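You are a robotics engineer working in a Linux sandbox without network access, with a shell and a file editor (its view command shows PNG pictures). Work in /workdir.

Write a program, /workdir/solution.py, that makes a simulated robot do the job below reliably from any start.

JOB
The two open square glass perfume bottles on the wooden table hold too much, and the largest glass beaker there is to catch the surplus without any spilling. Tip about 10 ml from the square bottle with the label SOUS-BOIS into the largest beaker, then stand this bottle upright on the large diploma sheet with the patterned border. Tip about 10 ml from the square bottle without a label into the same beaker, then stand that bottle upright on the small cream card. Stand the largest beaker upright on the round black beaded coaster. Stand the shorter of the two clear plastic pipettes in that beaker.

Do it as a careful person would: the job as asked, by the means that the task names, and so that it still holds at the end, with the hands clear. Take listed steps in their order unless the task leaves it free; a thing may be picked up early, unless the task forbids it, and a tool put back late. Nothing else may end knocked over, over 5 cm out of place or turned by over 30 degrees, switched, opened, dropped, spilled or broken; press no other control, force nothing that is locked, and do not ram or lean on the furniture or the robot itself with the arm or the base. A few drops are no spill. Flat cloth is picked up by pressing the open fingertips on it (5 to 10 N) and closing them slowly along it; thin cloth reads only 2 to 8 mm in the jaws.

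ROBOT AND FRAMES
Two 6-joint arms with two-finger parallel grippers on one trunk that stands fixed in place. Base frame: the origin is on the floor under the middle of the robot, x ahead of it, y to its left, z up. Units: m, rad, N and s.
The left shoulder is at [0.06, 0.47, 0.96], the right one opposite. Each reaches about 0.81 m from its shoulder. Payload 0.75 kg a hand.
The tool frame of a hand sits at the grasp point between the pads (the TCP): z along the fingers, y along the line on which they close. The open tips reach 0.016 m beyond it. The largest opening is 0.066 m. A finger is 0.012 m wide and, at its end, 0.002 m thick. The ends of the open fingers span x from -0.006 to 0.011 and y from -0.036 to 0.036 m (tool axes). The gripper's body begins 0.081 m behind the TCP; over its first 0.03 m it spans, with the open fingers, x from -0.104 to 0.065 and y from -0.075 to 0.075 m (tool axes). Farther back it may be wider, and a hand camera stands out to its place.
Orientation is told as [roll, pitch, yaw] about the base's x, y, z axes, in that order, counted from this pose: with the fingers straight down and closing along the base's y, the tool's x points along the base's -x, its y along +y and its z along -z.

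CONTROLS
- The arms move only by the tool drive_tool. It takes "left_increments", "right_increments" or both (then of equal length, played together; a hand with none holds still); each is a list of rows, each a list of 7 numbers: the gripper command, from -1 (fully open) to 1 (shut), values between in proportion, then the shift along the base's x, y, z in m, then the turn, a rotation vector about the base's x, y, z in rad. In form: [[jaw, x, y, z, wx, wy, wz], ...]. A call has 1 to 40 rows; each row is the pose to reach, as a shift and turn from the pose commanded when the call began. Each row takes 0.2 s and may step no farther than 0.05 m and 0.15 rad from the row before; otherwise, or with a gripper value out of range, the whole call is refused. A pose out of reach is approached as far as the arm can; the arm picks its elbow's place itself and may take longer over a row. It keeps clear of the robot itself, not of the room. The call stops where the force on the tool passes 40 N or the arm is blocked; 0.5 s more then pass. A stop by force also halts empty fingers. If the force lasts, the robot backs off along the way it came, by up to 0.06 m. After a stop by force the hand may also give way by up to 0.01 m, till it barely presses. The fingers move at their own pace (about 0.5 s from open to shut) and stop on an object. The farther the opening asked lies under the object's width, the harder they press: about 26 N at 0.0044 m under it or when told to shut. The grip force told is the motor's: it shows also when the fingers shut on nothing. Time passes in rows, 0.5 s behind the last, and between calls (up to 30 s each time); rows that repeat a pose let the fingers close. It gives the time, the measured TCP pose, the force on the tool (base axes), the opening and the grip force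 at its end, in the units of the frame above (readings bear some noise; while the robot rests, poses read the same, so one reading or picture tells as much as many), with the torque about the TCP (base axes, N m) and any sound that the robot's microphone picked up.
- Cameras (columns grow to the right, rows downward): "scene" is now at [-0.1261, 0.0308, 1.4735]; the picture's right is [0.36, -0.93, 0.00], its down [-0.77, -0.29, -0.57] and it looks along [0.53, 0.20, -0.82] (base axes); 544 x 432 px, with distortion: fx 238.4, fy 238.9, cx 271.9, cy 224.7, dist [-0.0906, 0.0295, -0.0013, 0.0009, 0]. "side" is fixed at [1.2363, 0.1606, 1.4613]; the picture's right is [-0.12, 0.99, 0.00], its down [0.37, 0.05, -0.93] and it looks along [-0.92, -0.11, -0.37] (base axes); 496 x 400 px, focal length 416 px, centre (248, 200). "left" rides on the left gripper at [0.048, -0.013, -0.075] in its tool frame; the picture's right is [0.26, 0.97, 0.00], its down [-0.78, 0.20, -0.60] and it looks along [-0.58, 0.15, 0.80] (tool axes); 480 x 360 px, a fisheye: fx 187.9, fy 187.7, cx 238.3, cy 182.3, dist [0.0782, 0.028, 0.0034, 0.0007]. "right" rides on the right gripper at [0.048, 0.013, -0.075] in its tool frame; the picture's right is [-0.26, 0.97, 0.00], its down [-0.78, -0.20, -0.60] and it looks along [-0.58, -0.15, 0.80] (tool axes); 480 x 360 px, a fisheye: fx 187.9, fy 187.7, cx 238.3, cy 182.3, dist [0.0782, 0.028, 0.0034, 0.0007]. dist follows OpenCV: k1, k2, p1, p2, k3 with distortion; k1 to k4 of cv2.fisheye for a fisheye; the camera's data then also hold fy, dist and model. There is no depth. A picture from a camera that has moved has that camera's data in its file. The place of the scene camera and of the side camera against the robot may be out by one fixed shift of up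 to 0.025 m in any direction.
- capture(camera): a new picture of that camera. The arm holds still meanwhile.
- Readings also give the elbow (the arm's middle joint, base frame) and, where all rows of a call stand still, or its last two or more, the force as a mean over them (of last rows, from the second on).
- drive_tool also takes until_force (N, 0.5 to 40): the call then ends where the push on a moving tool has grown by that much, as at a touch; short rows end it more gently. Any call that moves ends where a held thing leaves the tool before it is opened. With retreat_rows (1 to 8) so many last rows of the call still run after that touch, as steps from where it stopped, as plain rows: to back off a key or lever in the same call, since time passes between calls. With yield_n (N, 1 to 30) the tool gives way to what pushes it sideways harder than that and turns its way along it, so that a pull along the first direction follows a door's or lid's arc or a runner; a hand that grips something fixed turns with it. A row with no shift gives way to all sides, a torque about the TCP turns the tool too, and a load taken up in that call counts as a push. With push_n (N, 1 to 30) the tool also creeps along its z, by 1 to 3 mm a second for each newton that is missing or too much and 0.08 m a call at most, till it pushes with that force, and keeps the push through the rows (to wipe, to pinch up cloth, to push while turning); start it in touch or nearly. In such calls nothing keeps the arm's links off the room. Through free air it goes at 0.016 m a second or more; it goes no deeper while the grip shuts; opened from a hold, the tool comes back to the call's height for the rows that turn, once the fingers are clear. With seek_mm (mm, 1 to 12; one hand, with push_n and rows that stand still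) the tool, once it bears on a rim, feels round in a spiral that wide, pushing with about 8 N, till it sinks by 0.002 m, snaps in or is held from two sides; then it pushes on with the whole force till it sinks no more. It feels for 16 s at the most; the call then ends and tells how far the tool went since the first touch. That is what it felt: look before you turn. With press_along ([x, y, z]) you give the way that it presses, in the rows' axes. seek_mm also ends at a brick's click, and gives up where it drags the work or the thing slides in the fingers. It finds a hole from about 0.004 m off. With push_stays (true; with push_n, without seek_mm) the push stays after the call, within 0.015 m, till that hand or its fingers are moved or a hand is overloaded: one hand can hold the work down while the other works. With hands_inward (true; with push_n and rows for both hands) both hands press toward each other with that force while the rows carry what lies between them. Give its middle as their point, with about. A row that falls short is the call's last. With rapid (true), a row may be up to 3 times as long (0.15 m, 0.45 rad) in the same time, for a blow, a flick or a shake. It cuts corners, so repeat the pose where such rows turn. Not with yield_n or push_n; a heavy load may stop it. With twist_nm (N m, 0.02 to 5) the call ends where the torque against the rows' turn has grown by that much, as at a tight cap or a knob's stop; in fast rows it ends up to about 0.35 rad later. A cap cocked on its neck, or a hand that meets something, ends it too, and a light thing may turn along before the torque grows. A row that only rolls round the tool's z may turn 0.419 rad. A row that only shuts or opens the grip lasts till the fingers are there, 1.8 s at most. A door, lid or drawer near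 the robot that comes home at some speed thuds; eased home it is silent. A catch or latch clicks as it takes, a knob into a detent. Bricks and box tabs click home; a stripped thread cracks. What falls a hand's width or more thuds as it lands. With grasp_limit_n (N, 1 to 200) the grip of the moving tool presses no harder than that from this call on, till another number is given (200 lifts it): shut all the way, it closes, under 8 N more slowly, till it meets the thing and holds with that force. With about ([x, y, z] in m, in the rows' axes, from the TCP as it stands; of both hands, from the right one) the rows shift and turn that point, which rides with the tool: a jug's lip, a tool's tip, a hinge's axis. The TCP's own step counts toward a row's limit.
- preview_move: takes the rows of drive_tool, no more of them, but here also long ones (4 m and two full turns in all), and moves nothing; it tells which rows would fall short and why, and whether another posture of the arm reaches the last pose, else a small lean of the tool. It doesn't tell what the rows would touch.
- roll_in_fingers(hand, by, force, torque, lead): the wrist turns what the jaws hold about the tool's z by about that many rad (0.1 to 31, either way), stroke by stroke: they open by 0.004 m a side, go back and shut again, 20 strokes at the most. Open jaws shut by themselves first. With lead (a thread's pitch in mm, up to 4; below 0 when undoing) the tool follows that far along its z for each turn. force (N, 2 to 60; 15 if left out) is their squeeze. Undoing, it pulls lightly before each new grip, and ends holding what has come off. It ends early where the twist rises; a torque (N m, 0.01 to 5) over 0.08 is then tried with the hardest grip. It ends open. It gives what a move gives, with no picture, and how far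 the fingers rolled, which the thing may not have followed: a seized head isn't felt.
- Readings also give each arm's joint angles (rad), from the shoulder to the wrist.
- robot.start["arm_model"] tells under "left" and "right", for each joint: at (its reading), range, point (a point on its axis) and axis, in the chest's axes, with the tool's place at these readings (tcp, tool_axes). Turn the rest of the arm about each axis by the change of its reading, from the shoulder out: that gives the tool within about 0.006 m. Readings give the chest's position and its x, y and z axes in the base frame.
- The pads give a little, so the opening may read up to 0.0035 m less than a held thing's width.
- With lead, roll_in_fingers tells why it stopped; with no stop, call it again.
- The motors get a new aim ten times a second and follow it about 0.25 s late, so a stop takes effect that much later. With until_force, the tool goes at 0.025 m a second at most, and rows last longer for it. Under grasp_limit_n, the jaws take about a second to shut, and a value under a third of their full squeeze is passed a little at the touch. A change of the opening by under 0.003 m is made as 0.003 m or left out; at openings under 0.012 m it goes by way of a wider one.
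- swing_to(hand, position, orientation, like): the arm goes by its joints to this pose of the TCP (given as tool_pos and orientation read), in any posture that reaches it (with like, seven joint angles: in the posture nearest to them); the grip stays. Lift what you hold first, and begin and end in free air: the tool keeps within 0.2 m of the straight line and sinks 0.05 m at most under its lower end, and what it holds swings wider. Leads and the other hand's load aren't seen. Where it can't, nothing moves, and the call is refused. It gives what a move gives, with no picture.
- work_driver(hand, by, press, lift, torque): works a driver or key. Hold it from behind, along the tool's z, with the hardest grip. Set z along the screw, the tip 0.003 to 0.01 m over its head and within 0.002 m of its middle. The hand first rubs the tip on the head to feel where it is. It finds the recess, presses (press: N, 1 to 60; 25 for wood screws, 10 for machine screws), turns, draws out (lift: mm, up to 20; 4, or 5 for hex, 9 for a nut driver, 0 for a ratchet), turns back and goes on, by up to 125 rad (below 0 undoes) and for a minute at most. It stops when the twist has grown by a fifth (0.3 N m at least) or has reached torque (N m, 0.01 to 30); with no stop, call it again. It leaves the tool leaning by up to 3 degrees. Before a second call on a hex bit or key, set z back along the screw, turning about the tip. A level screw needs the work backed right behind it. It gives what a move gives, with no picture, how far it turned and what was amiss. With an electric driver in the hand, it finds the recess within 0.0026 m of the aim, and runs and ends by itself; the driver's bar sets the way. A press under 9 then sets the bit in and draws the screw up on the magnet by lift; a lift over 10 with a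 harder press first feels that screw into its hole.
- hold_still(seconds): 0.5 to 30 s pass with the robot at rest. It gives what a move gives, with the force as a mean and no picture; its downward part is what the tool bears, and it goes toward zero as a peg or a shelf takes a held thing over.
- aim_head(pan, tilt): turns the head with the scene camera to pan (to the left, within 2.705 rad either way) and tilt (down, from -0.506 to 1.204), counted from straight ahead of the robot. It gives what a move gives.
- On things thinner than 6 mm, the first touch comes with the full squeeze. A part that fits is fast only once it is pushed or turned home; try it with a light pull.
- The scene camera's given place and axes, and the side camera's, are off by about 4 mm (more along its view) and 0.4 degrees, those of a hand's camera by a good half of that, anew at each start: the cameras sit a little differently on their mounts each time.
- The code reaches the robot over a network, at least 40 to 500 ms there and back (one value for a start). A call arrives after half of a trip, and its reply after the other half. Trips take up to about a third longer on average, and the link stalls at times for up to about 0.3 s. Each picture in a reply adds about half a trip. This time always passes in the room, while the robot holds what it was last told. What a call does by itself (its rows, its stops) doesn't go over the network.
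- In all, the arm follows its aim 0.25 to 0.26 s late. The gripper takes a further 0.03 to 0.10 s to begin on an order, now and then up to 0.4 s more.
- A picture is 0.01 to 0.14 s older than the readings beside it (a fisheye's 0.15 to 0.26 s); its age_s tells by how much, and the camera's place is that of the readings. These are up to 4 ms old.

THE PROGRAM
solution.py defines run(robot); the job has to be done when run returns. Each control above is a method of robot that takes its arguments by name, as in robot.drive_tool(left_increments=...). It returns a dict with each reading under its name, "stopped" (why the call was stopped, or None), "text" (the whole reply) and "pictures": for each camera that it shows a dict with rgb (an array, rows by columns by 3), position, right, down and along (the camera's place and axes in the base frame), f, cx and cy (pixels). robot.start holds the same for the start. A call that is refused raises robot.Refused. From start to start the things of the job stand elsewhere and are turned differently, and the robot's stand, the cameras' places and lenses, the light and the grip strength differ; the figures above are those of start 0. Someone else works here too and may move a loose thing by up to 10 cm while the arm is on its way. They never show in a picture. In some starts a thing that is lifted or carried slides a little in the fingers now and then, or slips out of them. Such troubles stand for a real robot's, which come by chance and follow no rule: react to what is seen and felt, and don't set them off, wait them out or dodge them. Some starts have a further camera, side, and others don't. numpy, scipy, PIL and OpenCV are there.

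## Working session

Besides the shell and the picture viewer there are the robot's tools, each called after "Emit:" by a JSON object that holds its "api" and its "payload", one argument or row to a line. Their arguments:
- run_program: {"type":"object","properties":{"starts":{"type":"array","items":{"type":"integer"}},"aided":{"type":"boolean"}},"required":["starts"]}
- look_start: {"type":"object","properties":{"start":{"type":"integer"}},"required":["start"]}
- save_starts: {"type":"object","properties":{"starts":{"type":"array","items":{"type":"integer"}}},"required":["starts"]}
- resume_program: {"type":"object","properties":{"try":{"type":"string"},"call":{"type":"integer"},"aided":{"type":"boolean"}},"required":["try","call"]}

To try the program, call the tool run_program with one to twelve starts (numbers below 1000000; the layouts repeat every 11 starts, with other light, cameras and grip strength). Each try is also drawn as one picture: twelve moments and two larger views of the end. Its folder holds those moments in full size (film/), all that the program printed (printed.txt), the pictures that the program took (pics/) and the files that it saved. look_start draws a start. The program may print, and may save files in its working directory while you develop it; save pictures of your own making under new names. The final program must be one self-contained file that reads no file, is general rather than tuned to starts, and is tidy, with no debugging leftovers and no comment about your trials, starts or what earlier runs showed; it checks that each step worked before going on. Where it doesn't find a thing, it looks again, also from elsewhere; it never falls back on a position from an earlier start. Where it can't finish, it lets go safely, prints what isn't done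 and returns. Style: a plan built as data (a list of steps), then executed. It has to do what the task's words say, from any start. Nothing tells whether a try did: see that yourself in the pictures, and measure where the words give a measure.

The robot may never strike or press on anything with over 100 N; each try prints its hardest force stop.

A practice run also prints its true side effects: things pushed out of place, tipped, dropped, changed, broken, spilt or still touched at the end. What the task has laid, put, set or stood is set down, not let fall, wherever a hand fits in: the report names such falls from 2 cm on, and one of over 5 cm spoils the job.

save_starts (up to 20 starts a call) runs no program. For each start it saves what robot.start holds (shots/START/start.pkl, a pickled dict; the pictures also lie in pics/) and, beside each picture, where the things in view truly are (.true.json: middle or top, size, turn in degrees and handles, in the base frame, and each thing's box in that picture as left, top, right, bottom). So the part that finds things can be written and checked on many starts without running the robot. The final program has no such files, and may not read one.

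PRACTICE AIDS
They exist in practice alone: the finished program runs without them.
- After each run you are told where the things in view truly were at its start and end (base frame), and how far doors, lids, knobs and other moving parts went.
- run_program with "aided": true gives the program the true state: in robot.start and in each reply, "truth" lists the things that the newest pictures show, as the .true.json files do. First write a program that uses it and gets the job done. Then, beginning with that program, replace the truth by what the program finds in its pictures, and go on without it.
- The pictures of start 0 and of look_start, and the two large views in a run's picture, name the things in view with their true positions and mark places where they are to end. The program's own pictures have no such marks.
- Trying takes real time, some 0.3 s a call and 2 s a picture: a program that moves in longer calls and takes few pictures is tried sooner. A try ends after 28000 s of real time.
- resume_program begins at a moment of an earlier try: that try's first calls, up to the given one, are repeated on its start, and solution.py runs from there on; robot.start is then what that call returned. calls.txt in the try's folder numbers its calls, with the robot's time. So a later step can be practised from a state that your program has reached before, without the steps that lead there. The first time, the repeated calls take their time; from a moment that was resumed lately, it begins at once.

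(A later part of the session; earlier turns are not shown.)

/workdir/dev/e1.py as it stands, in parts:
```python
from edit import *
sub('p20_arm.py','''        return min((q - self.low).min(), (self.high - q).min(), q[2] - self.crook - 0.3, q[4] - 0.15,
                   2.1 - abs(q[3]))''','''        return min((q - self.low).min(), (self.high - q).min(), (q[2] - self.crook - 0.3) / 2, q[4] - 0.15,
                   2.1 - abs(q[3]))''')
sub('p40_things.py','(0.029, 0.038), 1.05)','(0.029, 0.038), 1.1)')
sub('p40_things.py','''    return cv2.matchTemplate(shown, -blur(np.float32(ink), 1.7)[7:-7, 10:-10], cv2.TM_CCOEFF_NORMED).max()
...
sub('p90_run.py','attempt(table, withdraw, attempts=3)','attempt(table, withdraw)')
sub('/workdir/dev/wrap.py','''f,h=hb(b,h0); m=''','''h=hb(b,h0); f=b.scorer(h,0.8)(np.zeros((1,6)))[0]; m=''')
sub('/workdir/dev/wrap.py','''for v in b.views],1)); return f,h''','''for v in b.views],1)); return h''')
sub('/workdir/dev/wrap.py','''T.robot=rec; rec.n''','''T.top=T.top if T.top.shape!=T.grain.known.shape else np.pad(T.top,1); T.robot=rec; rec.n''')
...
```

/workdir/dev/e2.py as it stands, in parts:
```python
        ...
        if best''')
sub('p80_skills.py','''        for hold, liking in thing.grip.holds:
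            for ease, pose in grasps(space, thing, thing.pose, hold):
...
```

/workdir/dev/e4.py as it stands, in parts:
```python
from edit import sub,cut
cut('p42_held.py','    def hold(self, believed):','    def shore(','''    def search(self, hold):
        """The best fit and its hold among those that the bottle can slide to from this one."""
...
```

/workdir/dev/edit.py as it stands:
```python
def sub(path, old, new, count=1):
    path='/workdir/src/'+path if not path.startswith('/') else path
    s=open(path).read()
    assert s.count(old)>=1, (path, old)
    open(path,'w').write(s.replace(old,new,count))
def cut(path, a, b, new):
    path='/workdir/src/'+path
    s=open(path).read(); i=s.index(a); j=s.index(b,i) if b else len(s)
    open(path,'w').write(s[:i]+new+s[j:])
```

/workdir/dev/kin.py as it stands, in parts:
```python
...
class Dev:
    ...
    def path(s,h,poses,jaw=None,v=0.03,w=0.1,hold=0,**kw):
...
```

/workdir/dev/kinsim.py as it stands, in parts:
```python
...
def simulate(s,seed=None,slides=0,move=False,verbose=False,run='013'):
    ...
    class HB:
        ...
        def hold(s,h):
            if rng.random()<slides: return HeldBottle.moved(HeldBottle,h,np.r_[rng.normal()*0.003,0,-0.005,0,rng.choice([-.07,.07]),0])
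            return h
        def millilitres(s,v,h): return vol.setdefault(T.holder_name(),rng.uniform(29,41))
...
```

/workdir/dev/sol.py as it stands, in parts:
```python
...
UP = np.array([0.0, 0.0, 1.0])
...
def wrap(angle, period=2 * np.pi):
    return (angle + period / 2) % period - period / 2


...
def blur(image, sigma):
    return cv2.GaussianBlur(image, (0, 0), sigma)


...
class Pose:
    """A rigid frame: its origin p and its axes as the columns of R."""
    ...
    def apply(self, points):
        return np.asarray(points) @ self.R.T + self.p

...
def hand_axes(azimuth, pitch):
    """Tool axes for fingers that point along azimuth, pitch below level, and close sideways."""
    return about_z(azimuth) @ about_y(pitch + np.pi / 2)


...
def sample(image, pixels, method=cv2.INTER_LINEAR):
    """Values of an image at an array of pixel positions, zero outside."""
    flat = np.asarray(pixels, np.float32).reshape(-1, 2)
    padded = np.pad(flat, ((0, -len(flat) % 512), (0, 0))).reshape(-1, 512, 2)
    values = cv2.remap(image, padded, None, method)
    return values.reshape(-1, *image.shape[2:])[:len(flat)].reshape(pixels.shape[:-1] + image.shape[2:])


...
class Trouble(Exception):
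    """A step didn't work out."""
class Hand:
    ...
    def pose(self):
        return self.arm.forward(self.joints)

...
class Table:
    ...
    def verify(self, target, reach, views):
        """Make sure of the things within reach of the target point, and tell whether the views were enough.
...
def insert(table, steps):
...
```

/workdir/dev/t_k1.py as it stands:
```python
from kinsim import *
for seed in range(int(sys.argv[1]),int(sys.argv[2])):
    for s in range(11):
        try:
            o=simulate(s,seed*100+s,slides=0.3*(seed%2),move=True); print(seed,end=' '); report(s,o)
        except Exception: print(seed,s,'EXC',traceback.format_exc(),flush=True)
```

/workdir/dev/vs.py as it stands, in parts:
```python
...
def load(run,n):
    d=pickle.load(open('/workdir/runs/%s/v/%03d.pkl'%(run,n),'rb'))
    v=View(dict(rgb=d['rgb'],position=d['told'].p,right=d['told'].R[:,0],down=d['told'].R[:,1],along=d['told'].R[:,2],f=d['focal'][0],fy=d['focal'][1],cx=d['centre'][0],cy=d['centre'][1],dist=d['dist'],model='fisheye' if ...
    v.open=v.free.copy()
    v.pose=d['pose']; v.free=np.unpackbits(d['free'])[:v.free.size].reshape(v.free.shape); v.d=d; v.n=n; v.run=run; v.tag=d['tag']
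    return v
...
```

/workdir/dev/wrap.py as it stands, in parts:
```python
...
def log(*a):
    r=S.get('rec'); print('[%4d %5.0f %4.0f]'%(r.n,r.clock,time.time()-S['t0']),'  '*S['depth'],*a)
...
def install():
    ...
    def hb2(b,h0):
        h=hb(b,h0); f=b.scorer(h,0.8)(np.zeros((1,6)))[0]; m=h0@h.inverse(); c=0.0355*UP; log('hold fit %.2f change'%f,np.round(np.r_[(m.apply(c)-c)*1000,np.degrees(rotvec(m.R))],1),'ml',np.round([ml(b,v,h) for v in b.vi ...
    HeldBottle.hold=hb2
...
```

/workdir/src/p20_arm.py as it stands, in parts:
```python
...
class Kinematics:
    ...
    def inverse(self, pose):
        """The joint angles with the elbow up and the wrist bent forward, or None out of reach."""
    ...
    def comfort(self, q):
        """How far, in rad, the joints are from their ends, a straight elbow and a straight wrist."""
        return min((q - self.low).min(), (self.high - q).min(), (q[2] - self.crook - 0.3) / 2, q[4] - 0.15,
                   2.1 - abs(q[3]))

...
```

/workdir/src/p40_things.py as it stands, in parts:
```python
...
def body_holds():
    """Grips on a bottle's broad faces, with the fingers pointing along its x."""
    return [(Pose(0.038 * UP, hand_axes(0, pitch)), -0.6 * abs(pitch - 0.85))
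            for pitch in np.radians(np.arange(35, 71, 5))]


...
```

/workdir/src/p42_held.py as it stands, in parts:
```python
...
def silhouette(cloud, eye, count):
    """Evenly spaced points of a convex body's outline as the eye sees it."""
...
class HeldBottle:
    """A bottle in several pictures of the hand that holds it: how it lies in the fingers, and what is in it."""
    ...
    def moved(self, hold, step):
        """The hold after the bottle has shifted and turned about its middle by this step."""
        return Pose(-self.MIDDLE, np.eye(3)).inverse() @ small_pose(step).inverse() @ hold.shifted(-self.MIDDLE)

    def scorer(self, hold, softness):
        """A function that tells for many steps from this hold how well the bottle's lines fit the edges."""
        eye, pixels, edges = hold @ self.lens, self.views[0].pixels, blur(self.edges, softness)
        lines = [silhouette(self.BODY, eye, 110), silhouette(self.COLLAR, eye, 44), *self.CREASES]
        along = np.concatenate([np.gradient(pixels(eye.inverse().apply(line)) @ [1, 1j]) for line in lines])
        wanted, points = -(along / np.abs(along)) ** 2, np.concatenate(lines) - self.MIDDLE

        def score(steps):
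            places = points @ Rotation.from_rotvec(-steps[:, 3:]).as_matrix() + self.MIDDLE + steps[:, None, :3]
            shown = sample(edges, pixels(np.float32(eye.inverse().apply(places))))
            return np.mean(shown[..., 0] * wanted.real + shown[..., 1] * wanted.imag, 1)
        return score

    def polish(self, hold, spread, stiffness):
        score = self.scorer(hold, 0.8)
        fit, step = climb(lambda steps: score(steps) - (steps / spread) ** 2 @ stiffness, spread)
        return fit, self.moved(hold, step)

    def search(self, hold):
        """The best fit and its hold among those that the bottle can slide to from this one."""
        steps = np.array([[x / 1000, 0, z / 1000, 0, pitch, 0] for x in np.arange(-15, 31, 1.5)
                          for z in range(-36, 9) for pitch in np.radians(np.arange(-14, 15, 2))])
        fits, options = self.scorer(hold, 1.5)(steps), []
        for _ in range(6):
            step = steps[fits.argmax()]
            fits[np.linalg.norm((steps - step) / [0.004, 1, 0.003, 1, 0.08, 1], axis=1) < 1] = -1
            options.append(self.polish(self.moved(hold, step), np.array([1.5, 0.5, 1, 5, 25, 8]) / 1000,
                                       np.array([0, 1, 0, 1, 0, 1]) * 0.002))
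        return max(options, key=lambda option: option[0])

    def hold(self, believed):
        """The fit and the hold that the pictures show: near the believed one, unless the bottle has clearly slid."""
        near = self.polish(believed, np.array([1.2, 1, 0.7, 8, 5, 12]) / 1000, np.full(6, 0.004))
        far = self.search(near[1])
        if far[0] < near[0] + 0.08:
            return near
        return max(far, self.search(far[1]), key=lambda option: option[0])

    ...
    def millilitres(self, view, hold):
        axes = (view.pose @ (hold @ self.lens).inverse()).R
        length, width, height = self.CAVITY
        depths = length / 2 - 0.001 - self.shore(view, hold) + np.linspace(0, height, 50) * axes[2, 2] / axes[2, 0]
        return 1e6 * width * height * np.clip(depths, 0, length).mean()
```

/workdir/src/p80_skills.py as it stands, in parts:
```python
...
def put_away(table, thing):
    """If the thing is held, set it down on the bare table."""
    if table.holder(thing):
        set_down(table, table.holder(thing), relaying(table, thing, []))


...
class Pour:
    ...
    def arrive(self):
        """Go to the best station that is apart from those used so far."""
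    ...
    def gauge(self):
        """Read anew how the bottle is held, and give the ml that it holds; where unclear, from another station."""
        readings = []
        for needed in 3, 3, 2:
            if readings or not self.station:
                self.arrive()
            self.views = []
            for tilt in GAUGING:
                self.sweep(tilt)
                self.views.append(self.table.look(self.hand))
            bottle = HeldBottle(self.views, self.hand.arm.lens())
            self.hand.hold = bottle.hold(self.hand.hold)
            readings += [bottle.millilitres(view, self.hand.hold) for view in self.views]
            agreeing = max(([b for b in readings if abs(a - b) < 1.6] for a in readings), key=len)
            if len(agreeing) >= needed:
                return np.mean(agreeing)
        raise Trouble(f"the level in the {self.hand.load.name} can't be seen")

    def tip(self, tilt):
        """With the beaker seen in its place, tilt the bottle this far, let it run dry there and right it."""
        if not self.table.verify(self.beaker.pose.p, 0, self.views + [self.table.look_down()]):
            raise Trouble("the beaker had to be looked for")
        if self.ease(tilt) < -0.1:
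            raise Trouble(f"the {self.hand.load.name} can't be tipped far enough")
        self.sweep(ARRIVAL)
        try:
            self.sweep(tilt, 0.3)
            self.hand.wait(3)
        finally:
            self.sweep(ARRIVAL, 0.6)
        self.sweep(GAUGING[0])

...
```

```bash
cd /workdir/dev; cat > e5.py <<'EOF'
from edit import sub,cut
cut('p42_held.py','    def scorer(self','    def polish(','''    def scorer(self, hold, softness):
        """A function that tells for many steps from this hold how well the bottle's lines fit the edges.

        Edges in a halo round the bottle count against it.
        """
        eye, pixels, edges = hold @ self.lens, self.views[0].pixels, blur(self.edges, softness)
        whole = np.r_[self.BODY, self.COLLAR] - self.MIDDLE
        halo = [silhouette(self.MIDDLE + whole * (1 + gap / whole.max(0)), eye, 50) for gap in (0.002, 0.004)]
        lines = [silhouette(self.BODY, eye, 110), silhouette(self.COLLAR, eye, 44), *self.CREASES]
        own, other = sum(map(len, lines)), sum(map(len, halo))
        along = np.concatenate([np.gradient(pixels(eye.inverse().apply(line)) @ [1, 1j]) for line in lines + halo])
        wanted = (along / np.abs(along)) ** 2 * np.repeat([-1, 1], [own, other]) / own
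        points = np.concatenate(lines + halo) - self.MIDDLE

        def score(steps):
            places = points @ Rotation.from_rotvec(-steps[:, 3:]).as_matrix() + self.MIDDLE + steps[:, None, :3]
            shown = sample(edges, pixels(np.float32(eye.inverse().apply(places))))
            return shown[..., 0] @ wanted.real + shown[..., 1] @ wanted.imag
        return score

''')
sub('p42_held.py','''        steps = np.array([[x / 1000, 0, z / 1000, 0, pitch, 0] for x in np.arange(-15, 31, 1.5)
                          for z in range(-36, 9) for pitch in np.radians(np.arange(-14, 15, 2))])
        fits, options = self.scorer(hold, 1.5)(steps), []
''','''        steps = np.array([[x / 1000, 0, z / 1000, 0, pitch, 0] for x in np.arange(-15, 31, 1.5)
                          for z in range(-42, 9) for pitch in np.radians(np.arange(-14, 15, 2))])
        fits, options = np.concatenate(list(map(self.scorer(hold, 1.5), np.array_split(steps, 50)))), []
''')
sub('p40_things.py','''    """Grips on a bottle's broad faces, with the fingers pointing along its x."""
    return [(Pose(0.038 * UP, hand_axes(0, pitch)), -0.6 * abs(pitch - 0.85))
            for pitch in np.radians(np.arange(35, 71, 5))]''','''    """Grips on a bottle's broad faces, with the fingers along its x and as low as lets the camera see its floor."""
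    return [(Pose(np.interp(pitch, (0.6, 1.0), (0.038, 0.031)) * UP, hand_axes(0, pitch)), -0.6 * abs(pitch - 0.9))
            for pitch in np.radians(np.arange(35, 71, 5))]''')
sub('p20_arm.py','(q[2] - self.crook - 0.3) / 2','(q[2] - self.crook - 0.42) / 2')
sub('p80_skills.py','''            self.hand.hold = bottle.hold(self.hand.hold)
            readings += [bottle.millilitres(view, self.hand.hold) for view in self.views]
            agreeing = max(([b for b in readings if abs(a - b) < 1.6] for a in readings), key=len)
''','''            fit, hold = bottle.hold(self.hand.hold)
            if fit > 0.33:
                self.hand.hold = hold
                readings += [bottle.millilitres(view, hold) for view in self.views]
            agreeing = max(([b for b in readings if abs(a - b) < 1.6] for a in readings), key=len, default=[])
''')
sub('p80_skills.py','''        readings = []
        for needed in 3, 3, 2:
            if readings or not self.station:
                self.arrive()
''','''        readings = []
        for tries, needed in enumerate((3, 3, 2)):
            if tries or not self.station:
                self.arrive()
''')
sub('p80_skills.py','''        if not self.table.verify(self.beaker.pose.p, 0,''','''        bottle = self.hand.load
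        if self.hand.hold.p[2] > 0.05 or abs(self.hand.hold.p[0]) > 0.018:
            put_away(self.table, bottle)
            raise Trouble(f"the {bottle.name} has slid too far in the fingers")
        if not self.table.verify(self.beaker.pose.p, 0,''')
sub('p80_skills.py','''f"the {self.hand.load.name} can't be tipped far enough"''','''f"the {bottle.name} can't be tipped far enough"''')
sub('/workdir/dev/wrap.py',"h=hb(b,h0); f=b.scorer(h,0.8)(np.zeros((1,6)))[0];","f,h=hb(b,h0);")
sub('/workdir/dev/wrap.py',"for v in b.views],1)); return h","for v in b.views],1)); return f,h")
sub('/workdir/dev/kinsim.py',"""            if rng.random()<slides: return HeldBottle.moved(HeldBottle,h,np.r_[rng.normal()*0.003,0,-0.005,0,rng.choice([-.07,.07]),0])
            return h""","""            if rng.random()<slides: return 0.5,HeldBottle.moved(HeldBottle,h,np.r_[rng.uniform(0,0.008),0,rng.choice([-0.005,-0.005,-0.01,-0.025]) if h.p[2]<0.04 else 0,0,rng.normal()*0.04,0])
            return 0.5,h""")
EOF
python e5.py; python build.py; export OMP_NUM_THREADS=1 OPENBLAS_NUM_THREADS=1; (timeout 560 python kinsim.py a 0 1 2 3 4 5 > /tmp/k1.txt 2>&1 &  timeout 560 python kinsim.py b 6 7 8 9 10 > /tmp/k2.txt 2>&1; wait); cat /tmp/k1.txt /tmp/k2.txt;  (python t_h6.py '014_*' 1 > /tmp/h1.txt 2>&1 & python t_h6.py '016_*' 1 > /tmp/h2.txt 2>&1; wait); cat /tmp/h1.txt /tmp/h2.txt
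```

```text
0  l:L60 p:L60 b:L60 s:L55 ['e0.9/b35', 'e0.9/b35'] time 258 cpu 24 bend 0.82 carry 148 off 2 
1  l:R45 l:L45 p:L65 p:R60 b:R90 s:R65 ['e1.0/b35', 'e1.0/b35'] time 348 cpu 23 bend 0.75 carry 165 off 0 
2  l:R55 p:R45 b:R90 s:R65 ['e1.0/b35', 'e1.0/b35'] time 238 cpu 10 bend 0.76 carry 116 off 0 
3  l:R35 p:R35 b:R80 s:R75 ['e1.0/b35', 'e1.0/b35'] time 255 cpu 13 bend 0.62 carry 137 off 0 
4  l:L60 p:L60 b:L60 s:L55 ['e0.8/b35', 'e0.8/b35'] time 250 cpu 9 bend 0.73 carry 135 off 2 
5  l:L70 p:L70 b:L60 s:L55 ['e0.0/b35', 'e0.0/b35'] time 223 cpu 9 bend 0.51 carry 116 off 17 
6  l:R40 p:R35 b:R90 s:R65 ['e1.0/b35', 'e1.0/b35'] time 270 cpu 19 bend 0.52 carry 138 off 0 
7  l:L50 l:R40 p:R40 b:R90 s:R65 ['e1.0/b35', 'e1.0/b35'] time 307 cpu 13 bend 0.51 carry 150 off 0 
8  l:L65 p:L65 b:L60 s:R55 ['e0.8/b35', 'e0.8/b35'] time 298 cpu 17 bend 0.77 carry 155 off 0 
9  l:L60 p:L60 b:L60 s:R55 ['e0.7/b35', 'e0.7/b35'] time 259 cpu 18 bend 0.73 carry 136 off 0 
10  l:L65 p:L65 b:L60 s:R55 ['e0.7/b35', 'e0.7/b35'] time 280 cpu 15 bend 0.72 carry 150 off 0 
   BAD 014_start16 3 step [11.25 -1.31] -2.1 fit 0.56 vs 0.52 [ 0.34  0.14 -0.08 -0.02  1.81  0.11]
   BAD 014_start16 7 step [ 21.53 -12.56] -7.6 fit 0.55 vs 0.53 [ 0.46  0.07 -0.21  0.11  1.62 -0.41]
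   BAD 014_start16 16 step [  0.27 -16.54] -1.4 fit 0.59 vs 0.51 [ 0.49  0.25 -0.3  -0.01  1.88  0.79]
   BAD 014_start18 10 step [  1.07 -14.26] -0.4 fit 0.60 vs 0.59 [ 1.44  0.17 -1.7  -0.2   4.79  0.23]
014_start19 19 fit 0.52 slid [ 7.7  -0.04 -5.29  0.02 -1.11  0.66] ml [30.01 29.68 29.13]
014_start20 2 fit 0.61 slid [  0.4    0.47 -10.02  -0.36  -3.4    0.27] ml [34.22 33.28 32.84]
bad 4 of 45 t 1.9091897381676568 fits [0.4  0.42 0.45 0.46 0.46 0.47 0.48 0.49]
016_start2 18 fit 0.56 slid [ 1.85 -0.64 -6.46  0.12 -2.29  0.21] ml [40.91 41.65 41.47]
016_start24 5 fit 0.55 slid [ 4.44 -0.73  1.33  0.15  0.29 -0.68] ml [31.82 31.74 31.91]
016_start24 22 fit 0.51 slid [ 4.24  0.04 -1.98  0.36  0.97  0.18] ml [27.19 26.69 27.25]
   BAD 016_start25 13 step [  2.54 -24.73] -2.3 fit 0.63 vs 0.61 [ 1.55 -0.14 -1.92  0.49  4.89 -0.03]
   BAD 016_start25 40 step [ -5.85 -19.95] -4.5 fit 0.61 vs 0.59 [ 1.53 -0.16 -2.05  0.28  5.41 -0.2 ]
   BAD 016_start27 2 step [ 9.19 -2.41] -5.5 fit 0.58 vs 0.55 [ 0.67  0.15 -0.31 -0.08  2.41  0.55]
   BAD 016_start27 6 step [ -4.26 -25.1 ] -2.9 fit 0.58 vs 0.56 [ 0.6   0.11 -0.22  0.11  2.03  0.06]
   BAD 016_start27 15 step [  5.73 -10.81] 2.1 fit 0.58 vs 0.53 [ 0.5   0.11 -0.16 -0.3   1.94  0.57]
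   BAD 016_start27 19 step [  1.07 -14.26] -0.4 fit 0.56 vs 0.54 [ 0.83  0.14 -0.56 -0.16  2.64  0.04]
   BAD 016_start29 6 step [ 6.79 -6.06] -6.9 fit 0.60 vs 0.54 [-0.19  0.03  0.58 -0.07 -1.77 -0.21]
   BAD 016_start29 10 step [  2.23 -10.44] -3.2 fit 0.61 vs 0.58 [-0.12  0.05  0.42 -0.04 -1.68  0.02]
016_start30 6 fit 0.50 slid [ 5.93 -0.13 -3.3  -0.26 -0.85  0.31] ml [23.13 23.22 23.45]
016_start31 2 fit 0.63 slid [  2.16   1.26 -28.37   0.88   2.23  -0.7 ] ml [33.97 32.67 31.59]
016_start31 6 fit 0.61 slid [ 5.47 -0.18 -9.31  0.32  6.24  0.08] ml [14.8  14.29 13.7 ]
016_start31 19 fit 0.55 slid [ 3.61  0.08 -2.17  0.29 -0.48  0.59] ml [24.45 24.44 24.25]
016_start32 6 fit 0.50 slid [ 9.43 -0.24 -4.46 -0.07 -0.03  0.6 ] ml [23.01 23.11 23.16]
016_start32 24 fit 0.55 slid [ 5.42  0.02 -2.52 -0.23  0.51  0.01] ml [29.08 28.81 28.2 ]
bad 8 of 51 t 2.071511644943088 fits [0.4  0.43 0.43 0.44 0.44 0.44 0.45 0.46]
```

```bash
cd /workdir/dev; python - <<'EOF'
from edit import sub
sub('p20_arm.py','(q[2] - self.crook - 0.42) / 2','(q[2] - self.crook - 0.4) / 2')
EOF
python build.py; export OMP_NUM_THREADS=1 OPENBLAS_NUM_THREADS=1; python kinsim.py a 5 6 7
cat > /workdir/solution.py <<'EOF'
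import sys; sys.path.insert(0,'/workdir/dev')
from wrap import run
EOF
cat > /workdir/dev/summ.sh <<'EOF'
cd /workdir/runs; for d in $(ls -d $1_start* | sort -t t -k3 -n); do echo "== ${d#*start}: $(grep GAUGE $d/log.txt | awk '{printf "%s/%s ",$(NF-4),$NF}') | $(grep 'took with' $d/log.txt | sed -E 's/.*with (.).* pitch ([-0-9]+).*/\1\2/' | tr '\n' ' ')"; grep 'hold fit' $d/log.txt | sed -E 's/.*hold fit//; s/[][]/ /g' | awk '{if($3*$3+$5*$5>16||$1<0.42) print "   slid/fit",$1,$3,$5,$7}';  grep -E 'Error|STOPPED|Not done|  find|^Setback|INJECT' $d/log.txt | sed -E 's/ +/ /g' | cut -c1-110; done
EOF
cp sol.py sol_017.py; nohup python t_k1.py 10 20 > /tmp/ks1.txt 2>&1 &
```

```text
5  l:L70 p:L70 b:L60 s:L55 ['e0.1/b35', 'e0.1/b35'] time 223 cpu 6 bend 0.51 carry 116 off 17 
6  l:R45 p:R40 b:R90 s:R65 ['e1.0/b35', 'e1.0/b35'] time 259 cpu 12 bend 0.48 carry 128 off 0 
7  l:L50 l:R40 p:R40 b:R90 s:R65 ['e1.0/b35', 'e1.0/b35'] time 307 cpu 11 bend 0.51 carry 150 off 0 
```

Emit:
{"api": "run_program", "payload": {
  "starts": [31,35,36,38,39,41,42,43,46,52,53,54],
  "aided": true
}}

```text
start 31: the program ran to its end; ended at 538 s after 184 calls; force stops 0; side effects: none; picture: runs/017_start31/film.png
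truly, at the start (base frame, m): Sous-Bois perfume bottle middle [0.302, 0.212, 0.975], turned 162.0 degrees; large glass beaker middle [0.377, 0.0, 0.988], turned -90.0 degrees; diploma card middle [0.357, 0.412, 0.94], turned -178.0 degrees; unlabelled perfume bottle middle [0.389, 0.248, 0.975], turned 102.0 degrees; scent test card middle [0.47, 0.11, 0.94], turned -90.0 degrees; beaded black coaster middle [0.35, 0.1, 0.951], turned -90.0 degrees; short plastic pipette middle [0.392, -0.049, 0.945], turned -90.0 degrees; perfume bottle cap middle [0.3, 0.55, 0.952], turned -90.0 degrees; long plastic pipette middle [0.475, 0.496, 0.947], turned -177.0 degrees; small glass funnel middle [0.556, 0.367, 0.985], turned -90.0 degrees; long glass funnel middle [0.625, 0.363, 1.045], turned -90.0 degrees
truly, at the end (base frame, m): Sous-Bois perfume bottle middle [0.36, 0.414, 0.976], turned -105.0 degrees; large glass beaker middle [0.358, 0.101, 1.0], turned 9.0 degrees; diploma card middle [0.357, 0.412, 0.94], turned -178.0 degrees; unlabelled perfume bottle middle [0.47, 0.108, 0.976], turned 89.0 degrees; scent test card middle [0.47, 0.11, 0.94], turned -90.0 degrees; beaded black coaster middle [0.354, 0.101, 0.951], turned -91.0 degrees; short plastic pipette middle [0.35, 0.086, 1.023], turned -159.0 degrees; perfume bottle cap middle [0.3, 0.55, 0.952], turned -90.0 degrees; long plastic pipette middle [0.475, 0.496, 0.947], turned -177.0 degrees; small glass funnel middle [0.556, 0.367, 0.985], turned -90.0 degrees; long glass funnel middle [0.625, 0.363, 1.045], turned -90.0 degrees

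start 35: the program ran to its end; ended at 475 s after 183 calls; force stops 0; side effects: none; picture: runs/017_start35/film.png
truly, at the start (base frame, m): Sous-Bois perfume bottle middle [0.365, -0.097, 0.975], turned 96.0 degrees; large glass beaker middle [0.477, -0.35, 0.988], turned -90.0 degrees; diploma card middle [0.457, 0.062, 0.94], turned -178.0 degrees; unlabelled perfume bottle middle [0.465, -0.135, 0.975], turned -114.0 degrees; scent test card middle [0.57, -0.24, 0.94], turned -90.0 degrees; beaded black coaster middle [0.45, -0.25, 0.951], turned -90.0 degrees; short plastic pipette middle [0.492, -0.399, 0.945], turned -90.0 degrees; perfume bottle cap middle [0.4, 0.2, 0.952], turned -90.0 degrees; long plastic pipette middle [0.575, 0.146, 0.947], turned -177.0 degrees
truly, at the end (base frame, m): Sous-Bois perfume bottle middle [0.409, 0.043, 0.976], turned 61.0 degrees; large glass beaker middle [0.449, -0.252, 0.995], turned -116.0 degrees; diploma card middle [0.456, 0.062, 0.94], turned -178.0 degrees; unlabelled perfume bottle middle [0.574, -0.245, 0.976], turned 151.0 degrees; scent test card middle [0.57, -0.24, 0.94], turned -90.0 degrees; beaded black coaster middle [0.45, -0.25, 0.951], turned -90.0 degrees; short plastic pipette middle [0.46, -0.259, 1.018], turned 99.0 degrees; perfume bottle cap middle [0.4, 0.2, 0.952], turned -90.0 degrees; long plastic pipette middle [0.575, 0.146, 0.947], turned -177.0 degrees

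start 36: the program ran to its end; ended at 569 s after 193 calls; force stops 0; side effects: none; picture: runs/017_start36/film.png
truly, at the start (base frame, m): Sous-Bois perfume bottle middle [0.339, 0.031, 0.975], turned -178.0 degrees; large glass beaker middle [0.377, -0.2, 0.988], turned -90.0 degrees; diploma card middle [0.357, 0.212, 0.94], turned -178.0 degrees; unlabelled perfume bottle middle [0.45, 0.062, 0.975], turned 12.0 degrees; scent test card middle [0.47, -0.09, 0.94], turned -90.0 degrees; beaded black coaster middle [0.341, -0.069, 0.951], turned -85.0 degrees; short plastic pipette middle [0.392, -0.249, 0.945], turned -90.0 degrees; perfume bottle cap middle [0.3, 0.35, 0.952], turned -90.0 degrees; long plastic pipette middle [0.475, 0.296, 0.947], turned -177.0 degrees; small glass funnel middle [0.556, 0.167, 0.985], turned -90.0 degrees
truly, at the end (base frame, m): Sous-Bois perfume bottle middle [0.307, 0.195, 0.976], turned -118.0 degrees; large glass beaker middle [0.338, -0.071, 0.995], turned -160.0 degrees; diploma card middle [0.356, 0.212, 0.94], turned -178.0 degrees; unlabelled perfume bottle middle [0.468, -0.091, 0.976], turned -30.0 degrees; scent test card middle [0.47, -0.09, 0.94], turned -90.0 degrees; beaded black coaster middle [0.34, -0.07, 0.951], turned -85.0 degrees; short plastic pipette middle [0.35, -0.066, 1.018], turned 114.0 degrees; perfume bottle cap middle [0.3, 0.35, 0.952], turned -90.0 degrees; long plastic pipette middle [0.475, 0.296, 0.947], turned -177.0 degrees; small glass funnel middle [0.556, 0.167, 0.985], turned -90.0 degrees

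start 38: the program ran to its end; ended at 477 s after 183 calls; force stops 0; side effects: none; picture: runs/017_start38/film.png
truly, at the start (base frame, m): Sous-Bois perfume bottle middle [0.375, 0.266, 0.975], turned -108.0 degrees; large glass beaker middle [0.358, -0.072, 0.988], turned 3.0 degrees; diploma card middle [0.407, 0.462, 0.94], turned -178.0 degrees; unlabelled perfume bottle middle [0.421, 0.344, 0.975], turned -73.0 degrees; scent test card middle [0.52, 0.16, 0.94], turned -90.0 degrees; beaded black coaster middle [0.4, 0.15, 0.951], turned -90.0 degrees; short plastic pipette middle [0.442, 0.001, 0.945], turned -90.0 degrees; perfume bottle cap middle [0.35, 0.6, 0.952], turned -90.0 degrees; long plastic pipette middle [0.525, 0.546, 0.947], turned -177.0 degrees; small glass funnel middle [0.606, 0.417, 0.985], turned -90.0 degrees; long glass funnel middle [0.675, 0.413, 1.045], turned -90.0 degrees
truly, at the end (base frame, m): Sous-Bois perfume bottle middle [0.406, 0.461, 0.976], turned 61.0 degrees; large glass beaker middle [0.399, 0.152, 0.995], turned 6.0 degrees; diploma card middle [0.407, 0.461, 0.94], turned -178.0 degrees; unlabelled perfume bottle middle [0.52, 0.159, 0.976], turned 119.0 degrees; scent test card middle [0.52, 0.16, 0.94], turned -90.0 degrees; beaded black coaster middle [0.4, 0.15, 0.951], turned -90.0 degrees; short plastic pipette middle [0.4, 0.166, 1.018], turned 42.0 degrees; perfume bottle cap middle [0.35, 0.6, 0.952], turned -90.0 degrees; long plastic pipette middle [0.525, 0.546, 0.947], turned -177.0 degrees; small glass funnel middle [0.606, 0.417, 0.985], turned -90.0 degrees; long glass funnel middle [0.675, 0.413, 1.045], turned -90.0 degrees

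start 39: the program ran to its end; ended at 575 s after 202 calls; force stops 0; side effects: none; picture: runs/017_start39/film.png
truly, at the start (base frame, m): Sous-Bois perfume bottle middle [0.388, -0.036, 0.975], turned -103.0 degrees; large glass beaker middle [0.427, -0.25, 0.988], turned -90.0 degrees; diploma card middle [0.407, 0.162, 0.94], turned -178.0 degrees; unlabelled perfume bottle middle [0.383, 0.047, 0.975], turned -6.0 degrees; scent test card middle [0.52, -0.14, 0.94], turned -90.0 degrees; beaded black coaster middle [0.4, -0.15, 0.951], turned -90.0 degrees; perfume bottle cap middle [0.35, 0.3, 0.952], turned -90.0 degrees; long plastic pipette middle [0.525, 0.246, 0.947], turned -177.0 degrees
truly, at the end (base frame, m): Sous-Bois perfume bottle middle [0.36, 0.14, 0.976], turned -149.0 degrees; large glass beaker middle [0.398, -0.154, 0.995], turned 102.0 degrees; diploma card middle [0.407, 0.162, 0.94], turned -178.0 degrees; unlabelled perfume bottle middle [0.521, -0.141, 0.976], turned -15.0 degrees; scent test card middle [0.52, -0.14, 0.94], turned -90.0 degrees; beaded black coaster middle [0.4, -0.151, 0.951], turned -90.0 degrees; short plastic pipette middle [0.41, -0.15, 1.017], turned 154.0 degrees; perfume bottle cap middle [0.35, 0.3, 0.952], turned -90.0 degrees; long plastic pipette middle [0.525, 0.246, 0.947], turned -177.0 degrees

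start 41: the program ran to its end; ended at 521 s after 205 calls; force stops 0; side effects: none; picture: runs/017_start41/film.png
truly, at the start (base frame, m): Sous-Bois perfume bottle middle [0.283, 0.249, 0.975], turned 30.0 degrees; large glass beaker middle [0.377, 0.0, 0.988], turned -90.0 degrees; diploma card middle [0.357, 0.412, 0.94], turned -178.0 degrees; unlabelled perfume bottle middle [0.364, 0.257, 0.975], turned 98.0 degrees; scent test card middle [0.47, 0.11, 0.94], turned -90.0 degrees; beaded black coaster middle [0.35, 0.1, 0.951], turned -90.0 degrees; short plastic pipette middle [0.392, -0.049, 0.945], turned -90.0 degrees; perfume bottle cap middle [0.3, 0.55, 0.952], turned -90.0 degrees; long plastic pipette middle [0.475, 0.496, 0.947], turned -177.0 degrees; small glass funnel middle [0.556, 0.367, 0.985], turned -90.0 degrees; long glass funnel middle [0.625, 0.363, 1.045], turned -90.0 degrees
truly, at the end (base frame, m): Sous-Bois perfume bottle middle [0.359, 0.41, 0.976], turned 15.0 degrees; large glass beaker middle [0.351, 0.099, 0.995], turned -153.0 degrees; diploma card middle [0.357, 0.412, 0.94], turned -178.0 degrees; unlabelled perfume bottle middle [0.472, 0.107, 0.976], turned -60.0 degrees; scent test card middle [0.47, 0.11, 0.94], turned -90.0 degrees; beaded black coaster middle [0.35, 0.1, 0.951], turned -90.0 degrees; short plastic pipette middle [0.357, 0.087, 1.018], turned -152.0 degrees; perfume bottle cap middle [0.3, 0.55, 0.952], turned -90.0 degrees; long plastic pipette middle [0.475, 0.496, 0.947], turned -177.0 degrees; small glass funnel middle [0.556, 0.367, 0.985], turned -90.0 degrees; long glass funnel middle [0.625, 0.363, 1.045], turned -90.0 degrees

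start 42: the program ran to its end; ended at 742 s after 274 calls; force stops 0; side effects: none; picture: runs/017_start42/film.png
truly, at the start (base frame, m): Sous-Bois perfume bottle middle [0.302, 0.212, 0.975], turned 162.0 degrees; large glass beaker middle [0.377, 0.0, 0.988], turned -90.0 degrees; diploma card middle [0.357, 0.412, 0.94], turned -178.0 degrees; unlabelled perfume bottle middle [0.389, 0.248, 0.975], turned 102.0 degrees; scent test card middle [0.47, 0.11, 0.94], turned -90.0 degrees; beaded black coaster middle [0.35, 0.1, 0.951], turned -90.0 degrees; short plastic pipette middle [0.392, -0.049, 0.945], turned -90.0 degrees; perfume bottle cap middle [0.3, 0.55, 0.952], turned -90.0 degrees; long plastic pipette middle [0.475, 0.496, 0.947], turned -177.0 degrees; small glass funnel middle [0.556, 0.367, 0.985], turned -90.0 degrees; long glass funnel middle [0.625, 0.363, 1.045], turned -90.0 degrees
truly, at the end (base frame, m): Sous-Bois perfume bottle middle [0.36, 0.412, 0.976], turned -135.0 degrees; large glass beaker middle [0.349, 0.1, 0.995], turned -152.0 degrees; diploma card middle [0.357, 0.412, 0.94], turned -178.0 degrees; unlabelled perfume bottle middle [0.469, 0.108, 0.976], turned -61.0 degrees; scent test card middle [0.47, 0.11, 0.94], turned -90.0 degrees; beaded black coaster middle [0.35, 0.1, 0.951], turned -90.0 degrees; short plastic pipette middle [0.353, 0.088, 1.018], turned -153.0 degrees; perfume bottle cap middle [0.3, 0.55, 0.952], turned -90.0 degrees; long plastic pipette middle [0.475, 0.496, 0.947], turned -177.0 degrees; small glass funnel middle [0.556, 0.367, 0.985], turned -90.0 degrees; long glass funnel middle [0.625, 0.363, 1.045], turned -90.0 degrees

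start 43: the program ran to its end; ended at 499 s after 191 calls; force stops 0; side effects: none; picture: runs/017_start43/film.png
truly, at the start (base frame, m): Sous-Bois perfume bottle middle [0.284, 0.259, 0.975], turned -80.0 degrees; large glass beaker middle [0.377, 0.0, 0.988], turned -90.0 degrees; diploma card middle [0.357, 0.412, 0.94], turned -178.0 degrees; unlabelled perfume bottle middle [0.366, 0.218, 0.975], turned 75.0 degrees; scent test card middle [0.47, 0.11, 0.94], turned -90.0 degrees; beaded black coaster middle [0.35, 0.1, 0.951], turned -90.0 degrees; short plastic pipette middle [0.392, -0.049, 0.945], turned -90.0 degrees; perfume bottle cap middle [0.3, 0.55, 0.952], turned -90.0 degrees; long plastic pipette middle [0.475, 0.496, 0.947], turned -177.0 degrees; small glass funnel middle [0.556, 0.367, 0.985], turned -90.0 degrees; long glass funnel middle [0.625, 0.363, 1.045], turned -90.0 degrees
truly, at the end (base frame, m): Sous-Bois perfume bottle middle [0.358, 0.411, 0.976], turned 31.0 degrees; large glass beaker middle [0.352, 0.099, 0.995], turned -141.0 degrees; diploma card middle [0.357, 0.411, 0.94], turned -178.0 degrees; unlabelled perfume bottle middle [0.469, 0.11, 0.976], turned -90.0 degrees; scent test card middle [0.47, 0.11, 0.94], turned -90.0 degrees; beaded black coaster middle [0.35, 0.1, 0.951], turned -90.0 degrees; short plastic pipette middle [0.353, 0.086, 1.017], turned -117.0 degrees; perfume bottle cap middle [0.3, 0.55, 0.952], turned -90.0 degrees; long plastic pipette middle [0.475, 0.496, 0.947], turned -177.0 degrees; small glass funnel middle [0.556, 0.367, 0.985], turned -90.0 degrees; long glass funnel middle [0.625, 0.363, 1.045], turned -90.0 degrees

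start 46: the program ran to its end; ended at 612 s after 210 calls; force stops 0; side effects: none; picture: runs/017_start46/film.png
truly, at the start (base frame, m): Sous-Bois perfume bottle middle [0.365, -0.097, 0.975], turned 96.0 degrees; large glass beaker middle [0.477, -0.35, 0.988], turned -90.0 degrees; diploma card middle [0.457, 0.062, 0.94], turned -178.0 degrees; unlabelled perfume bottle middle [0.465, -0.135, 0.975], turned -114.0 degrees; scent test card middle [0.57, -0.24, 0.94], turned -90.0 degrees; beaded black coaster middle [0.45, -0.25, 0.951], turned -90.0 degrees; short plastic pipette middle [0.492, -0.399, 0.945], turned -90.0 degrees; perfume bottle cap middle [0.4, 0.2, 0.952], turned -90.0 degrees; long plastic pipette middle [0.575, 0.146, 0.947], turned -177.0 degrees
truly, at the end (base frame, m): Sous-Bois perfume bottle middle [0.411, 0.063, 0.976], turned 62.0 degrees; large glass beaker middle [0.449, -0.249, 0.995], turned -11.0 degrees; diploma card middle [0.457, 0.062, 0.94], turned -178.0 degrees; unlabelled perfume bottle middle [0.569, -0.239, 0.976], turned 151.0 degrees; scent test card middle [0.57, -0.24, 0.94], turned -90.0 degrees; beaded black coaster middle [0.45, -0.25, 0.951], turned -90.0 degrees; short plastic pipette middle [0.462, -0.25, 1.018], turned 68.0 degrees; perfume bottle cap middle [0.4, 0.2, 0.952], turned -90.0 degrees; long plastic pipette middle [0.575, 0.146, 0.947], turned -177.0 degrees

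start 52: the program ran to its end; ended at 499 s after 201 calls; force stops 0; side effects: none; picture: runs/017_start52/film.png
truly, at the start (base frame, m): Sous-Bois perfume bottle middle [0.283, 0.249, 0.975], turned 30.0 degrees; large glass beaker middle [0.377, 0.0, 0.988], turned -90.0 degrees; diploma card middle [0.357, 0.412, 0.94], turned -178.0 degrees; unlabelled perfume bottle middle [0.364, 0.257, 0.975], turned 98.0 degrees; scent test card middle [0.47, 0.11, 0.94], turned -90.0 degrees; beaded black coaster middle [0.35, 0.1, 0.951], turned -90.0 degrees; short plastic pipette middle [0.392, -0.049, 0.945], turned -90.0 degrees; perfume bottle cap middle [0.3, 0.55, 0.952], turned -90.0 degrees; long plastic pipette middle [0.475, 0.496, 0.947], turned -177.0 degrees; small glass funnel middle [0.556, 0.367, 0.985], turned -90.0 degrees; long glass funnel middle [0.625, 0.363, 1.045], turned -90.0 degrees
truly, at the end (base frame, m): Sous-Bois perfume bottle middle [0.361, 0.41, 0.976], turned 1.0 degrees; large glass beaker middle [0.351, 0.101, 0.995], turned -9.0 degrees; diploma card middle [0.357, 0.411, 0.94], turned -178.0 degrees; unlabelled perfume bottle middle [0.471, 0.106, 0.976], turned 104.0 degrees; scent test card middle [0.47, 0.11, 0.94], turned -90.0 degrees; beaded black coaster middle [0.35, 0.1, 0.951], turned -90.0 degrees; short plastic pipette middle [0.353, 0.089, 1.018], turned -153.0 degrees; perfume bottle cap middle [0.3, 0.55, 0.952], turned -90.0 degrees; long plastic pipette middle [0.475, 0.496, 0.947], turned -177.0 degrees; small glass funnel middle [0.556, 0.367, 0.985], turned -90.0 degrees; long glass funnel middle [0.625, 0.363, 1.045], turned -90.0 degrees

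start 53: the program ran to its end; ended at 564 s after 220 calls; force stops 0; side effects: none; picture: runs/017_start53/film.png
truly, at the start (base frame, m): Sous-Bois perfume bottle middle [0.302, 0.212, 0.975], turned 162.0 degrees; large glass beaker middle [0.377, 0.0, 0.988], turned -90.0 degrees; diploma card middle [0.357, 0.412, 0.94], turned -178.0 degrees; unlabelled perfume bottle middle [0.389, 0.248, 0.975], turned 102.0 degrees; scent test card middle [0.47, 0.11, 0.94], turned -90.0 degrees; beaded black coaster middle [0.35, 0.1, 0.951], turned -90.0 degrees; short plastic pipette middle [0.392, -0.049, 0.945], turned -90.0 degrees; perfume bottle cap middle [0.3, 0.55, 0.952], turned -90.0 degrees; long plastic pipette middle [0.475, 0.496, 0.947], turned -177.0 degrees; small glass funnel middle [0.556, 0.367, 0.985], turned -90.0 degrees; long glass funnel middle [0.625, 0.363, 1.045], turned -90.0 degrees
truly, at the end (base frame, m): Sous-Bois perfume bottle middle [0.357, 0.41, 0.976], turned 106.0 degrees; large glass beaker middle [0.348, 0.1, 0.995], turned 1.0 degrees; diploma card middle [0.357, 0.411, 0.94], turned -178.0 degrees; unlabelled perfume bottle middle [0.468, 0.107, 0.976], turned 104.0 degrees; scent test card middle [0.47, 0.11, 0.94], turned -90.0 degrees; beaded black coaster middle [0.35, 0.1, 0.951], turned -90.0 degrees; short plastic pipette middle [0.35, 0.087, 1.018], turned -158.0 degrees; perfume bottle cap middle [0.3, 0.55, 0.952], turned -90.0 degrees; long plastic pipette middle [0.475, 0.496, 0.947], turned -177.0 degrees; small glass funnel middle [0.556, 0.367, 0.985], turned -90.0 degrees; long glass funnel middle [0.625, 0.363, 1.045], turned -90.0 degrees

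start 54: the program ran to its end; ended at 648 s after 257 calls; force stops 0; side effects: none; picture: runs/017_start54/film.png
truly, at the start (base frame, m): Sous-Bois perfume bottle middle [0.284, 0.259, 0.975], turned -80.0 degrees; large glass beaker middle [0.377, 0.0, 0.988], turned -90.0 degrees; diploma card middle [0.357, 0.412, 0.94], turned -178.0 degrees; unlabelled perfume bottle middle [0.366, 0.218, 0.975], turned 75.0 degrees; scent test card middle [0.47, 0.11, 0.94], turned -90.0 degrees; beaded black coaster middle [0.35, 0.1, 0.951], turned -90.0 degrees; short plastic pipette middle [0.392, -0.049, 0.945], turned -90.0 degrees; perfume bottle cap middle [0.3, 0.55, 0.952], turned -90.0 degrees; long plastic pipette middle [0.475, 0.496, 0.947], turned -177.0 degrees; small glass funnel middle [0.556, 0.367, 0.985], turned -90.0 degrees; long glass funnel middle [0.625, 0.363, 1.045], turned -90.0 degrees
truly, at the end (base frame, m): Sous-Bois perfume bottle middle [0.358, 0.41, 0.976], turned 1.0 degrees; large glass beaker middle [0.35, 0.098, 0.995], turned -149.0 degrees; diploma card middle [0.357, 0.412, 0.94], turned -178.0 degrees; unlabelled perfume bottle middle [0.47, 0.109, 0.976], turned -76.0 degrees; scent test card middle [0.47, 0.11, 0.94], turned -90.0 degrees; beaded black coaster middle [0.35, 0.099, 0.951], turned -90.0 degrees; short plastic pipette middle [0.355, 0.086, 1.018], turned -137.0 degrees; perfume bottle cap middle [0.3, 0.55, 0.952], turned -90.0 degrees; long plastic pipette middle [0.475, 0.496, 0.947], turned -177.0 degrees; small glass funnel middle [0.556, 0.367, 0.985], turned -90.0 degrees; long glass funnel middle [0.625, 0.363, 1.045], turned -90.0 degrees
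```

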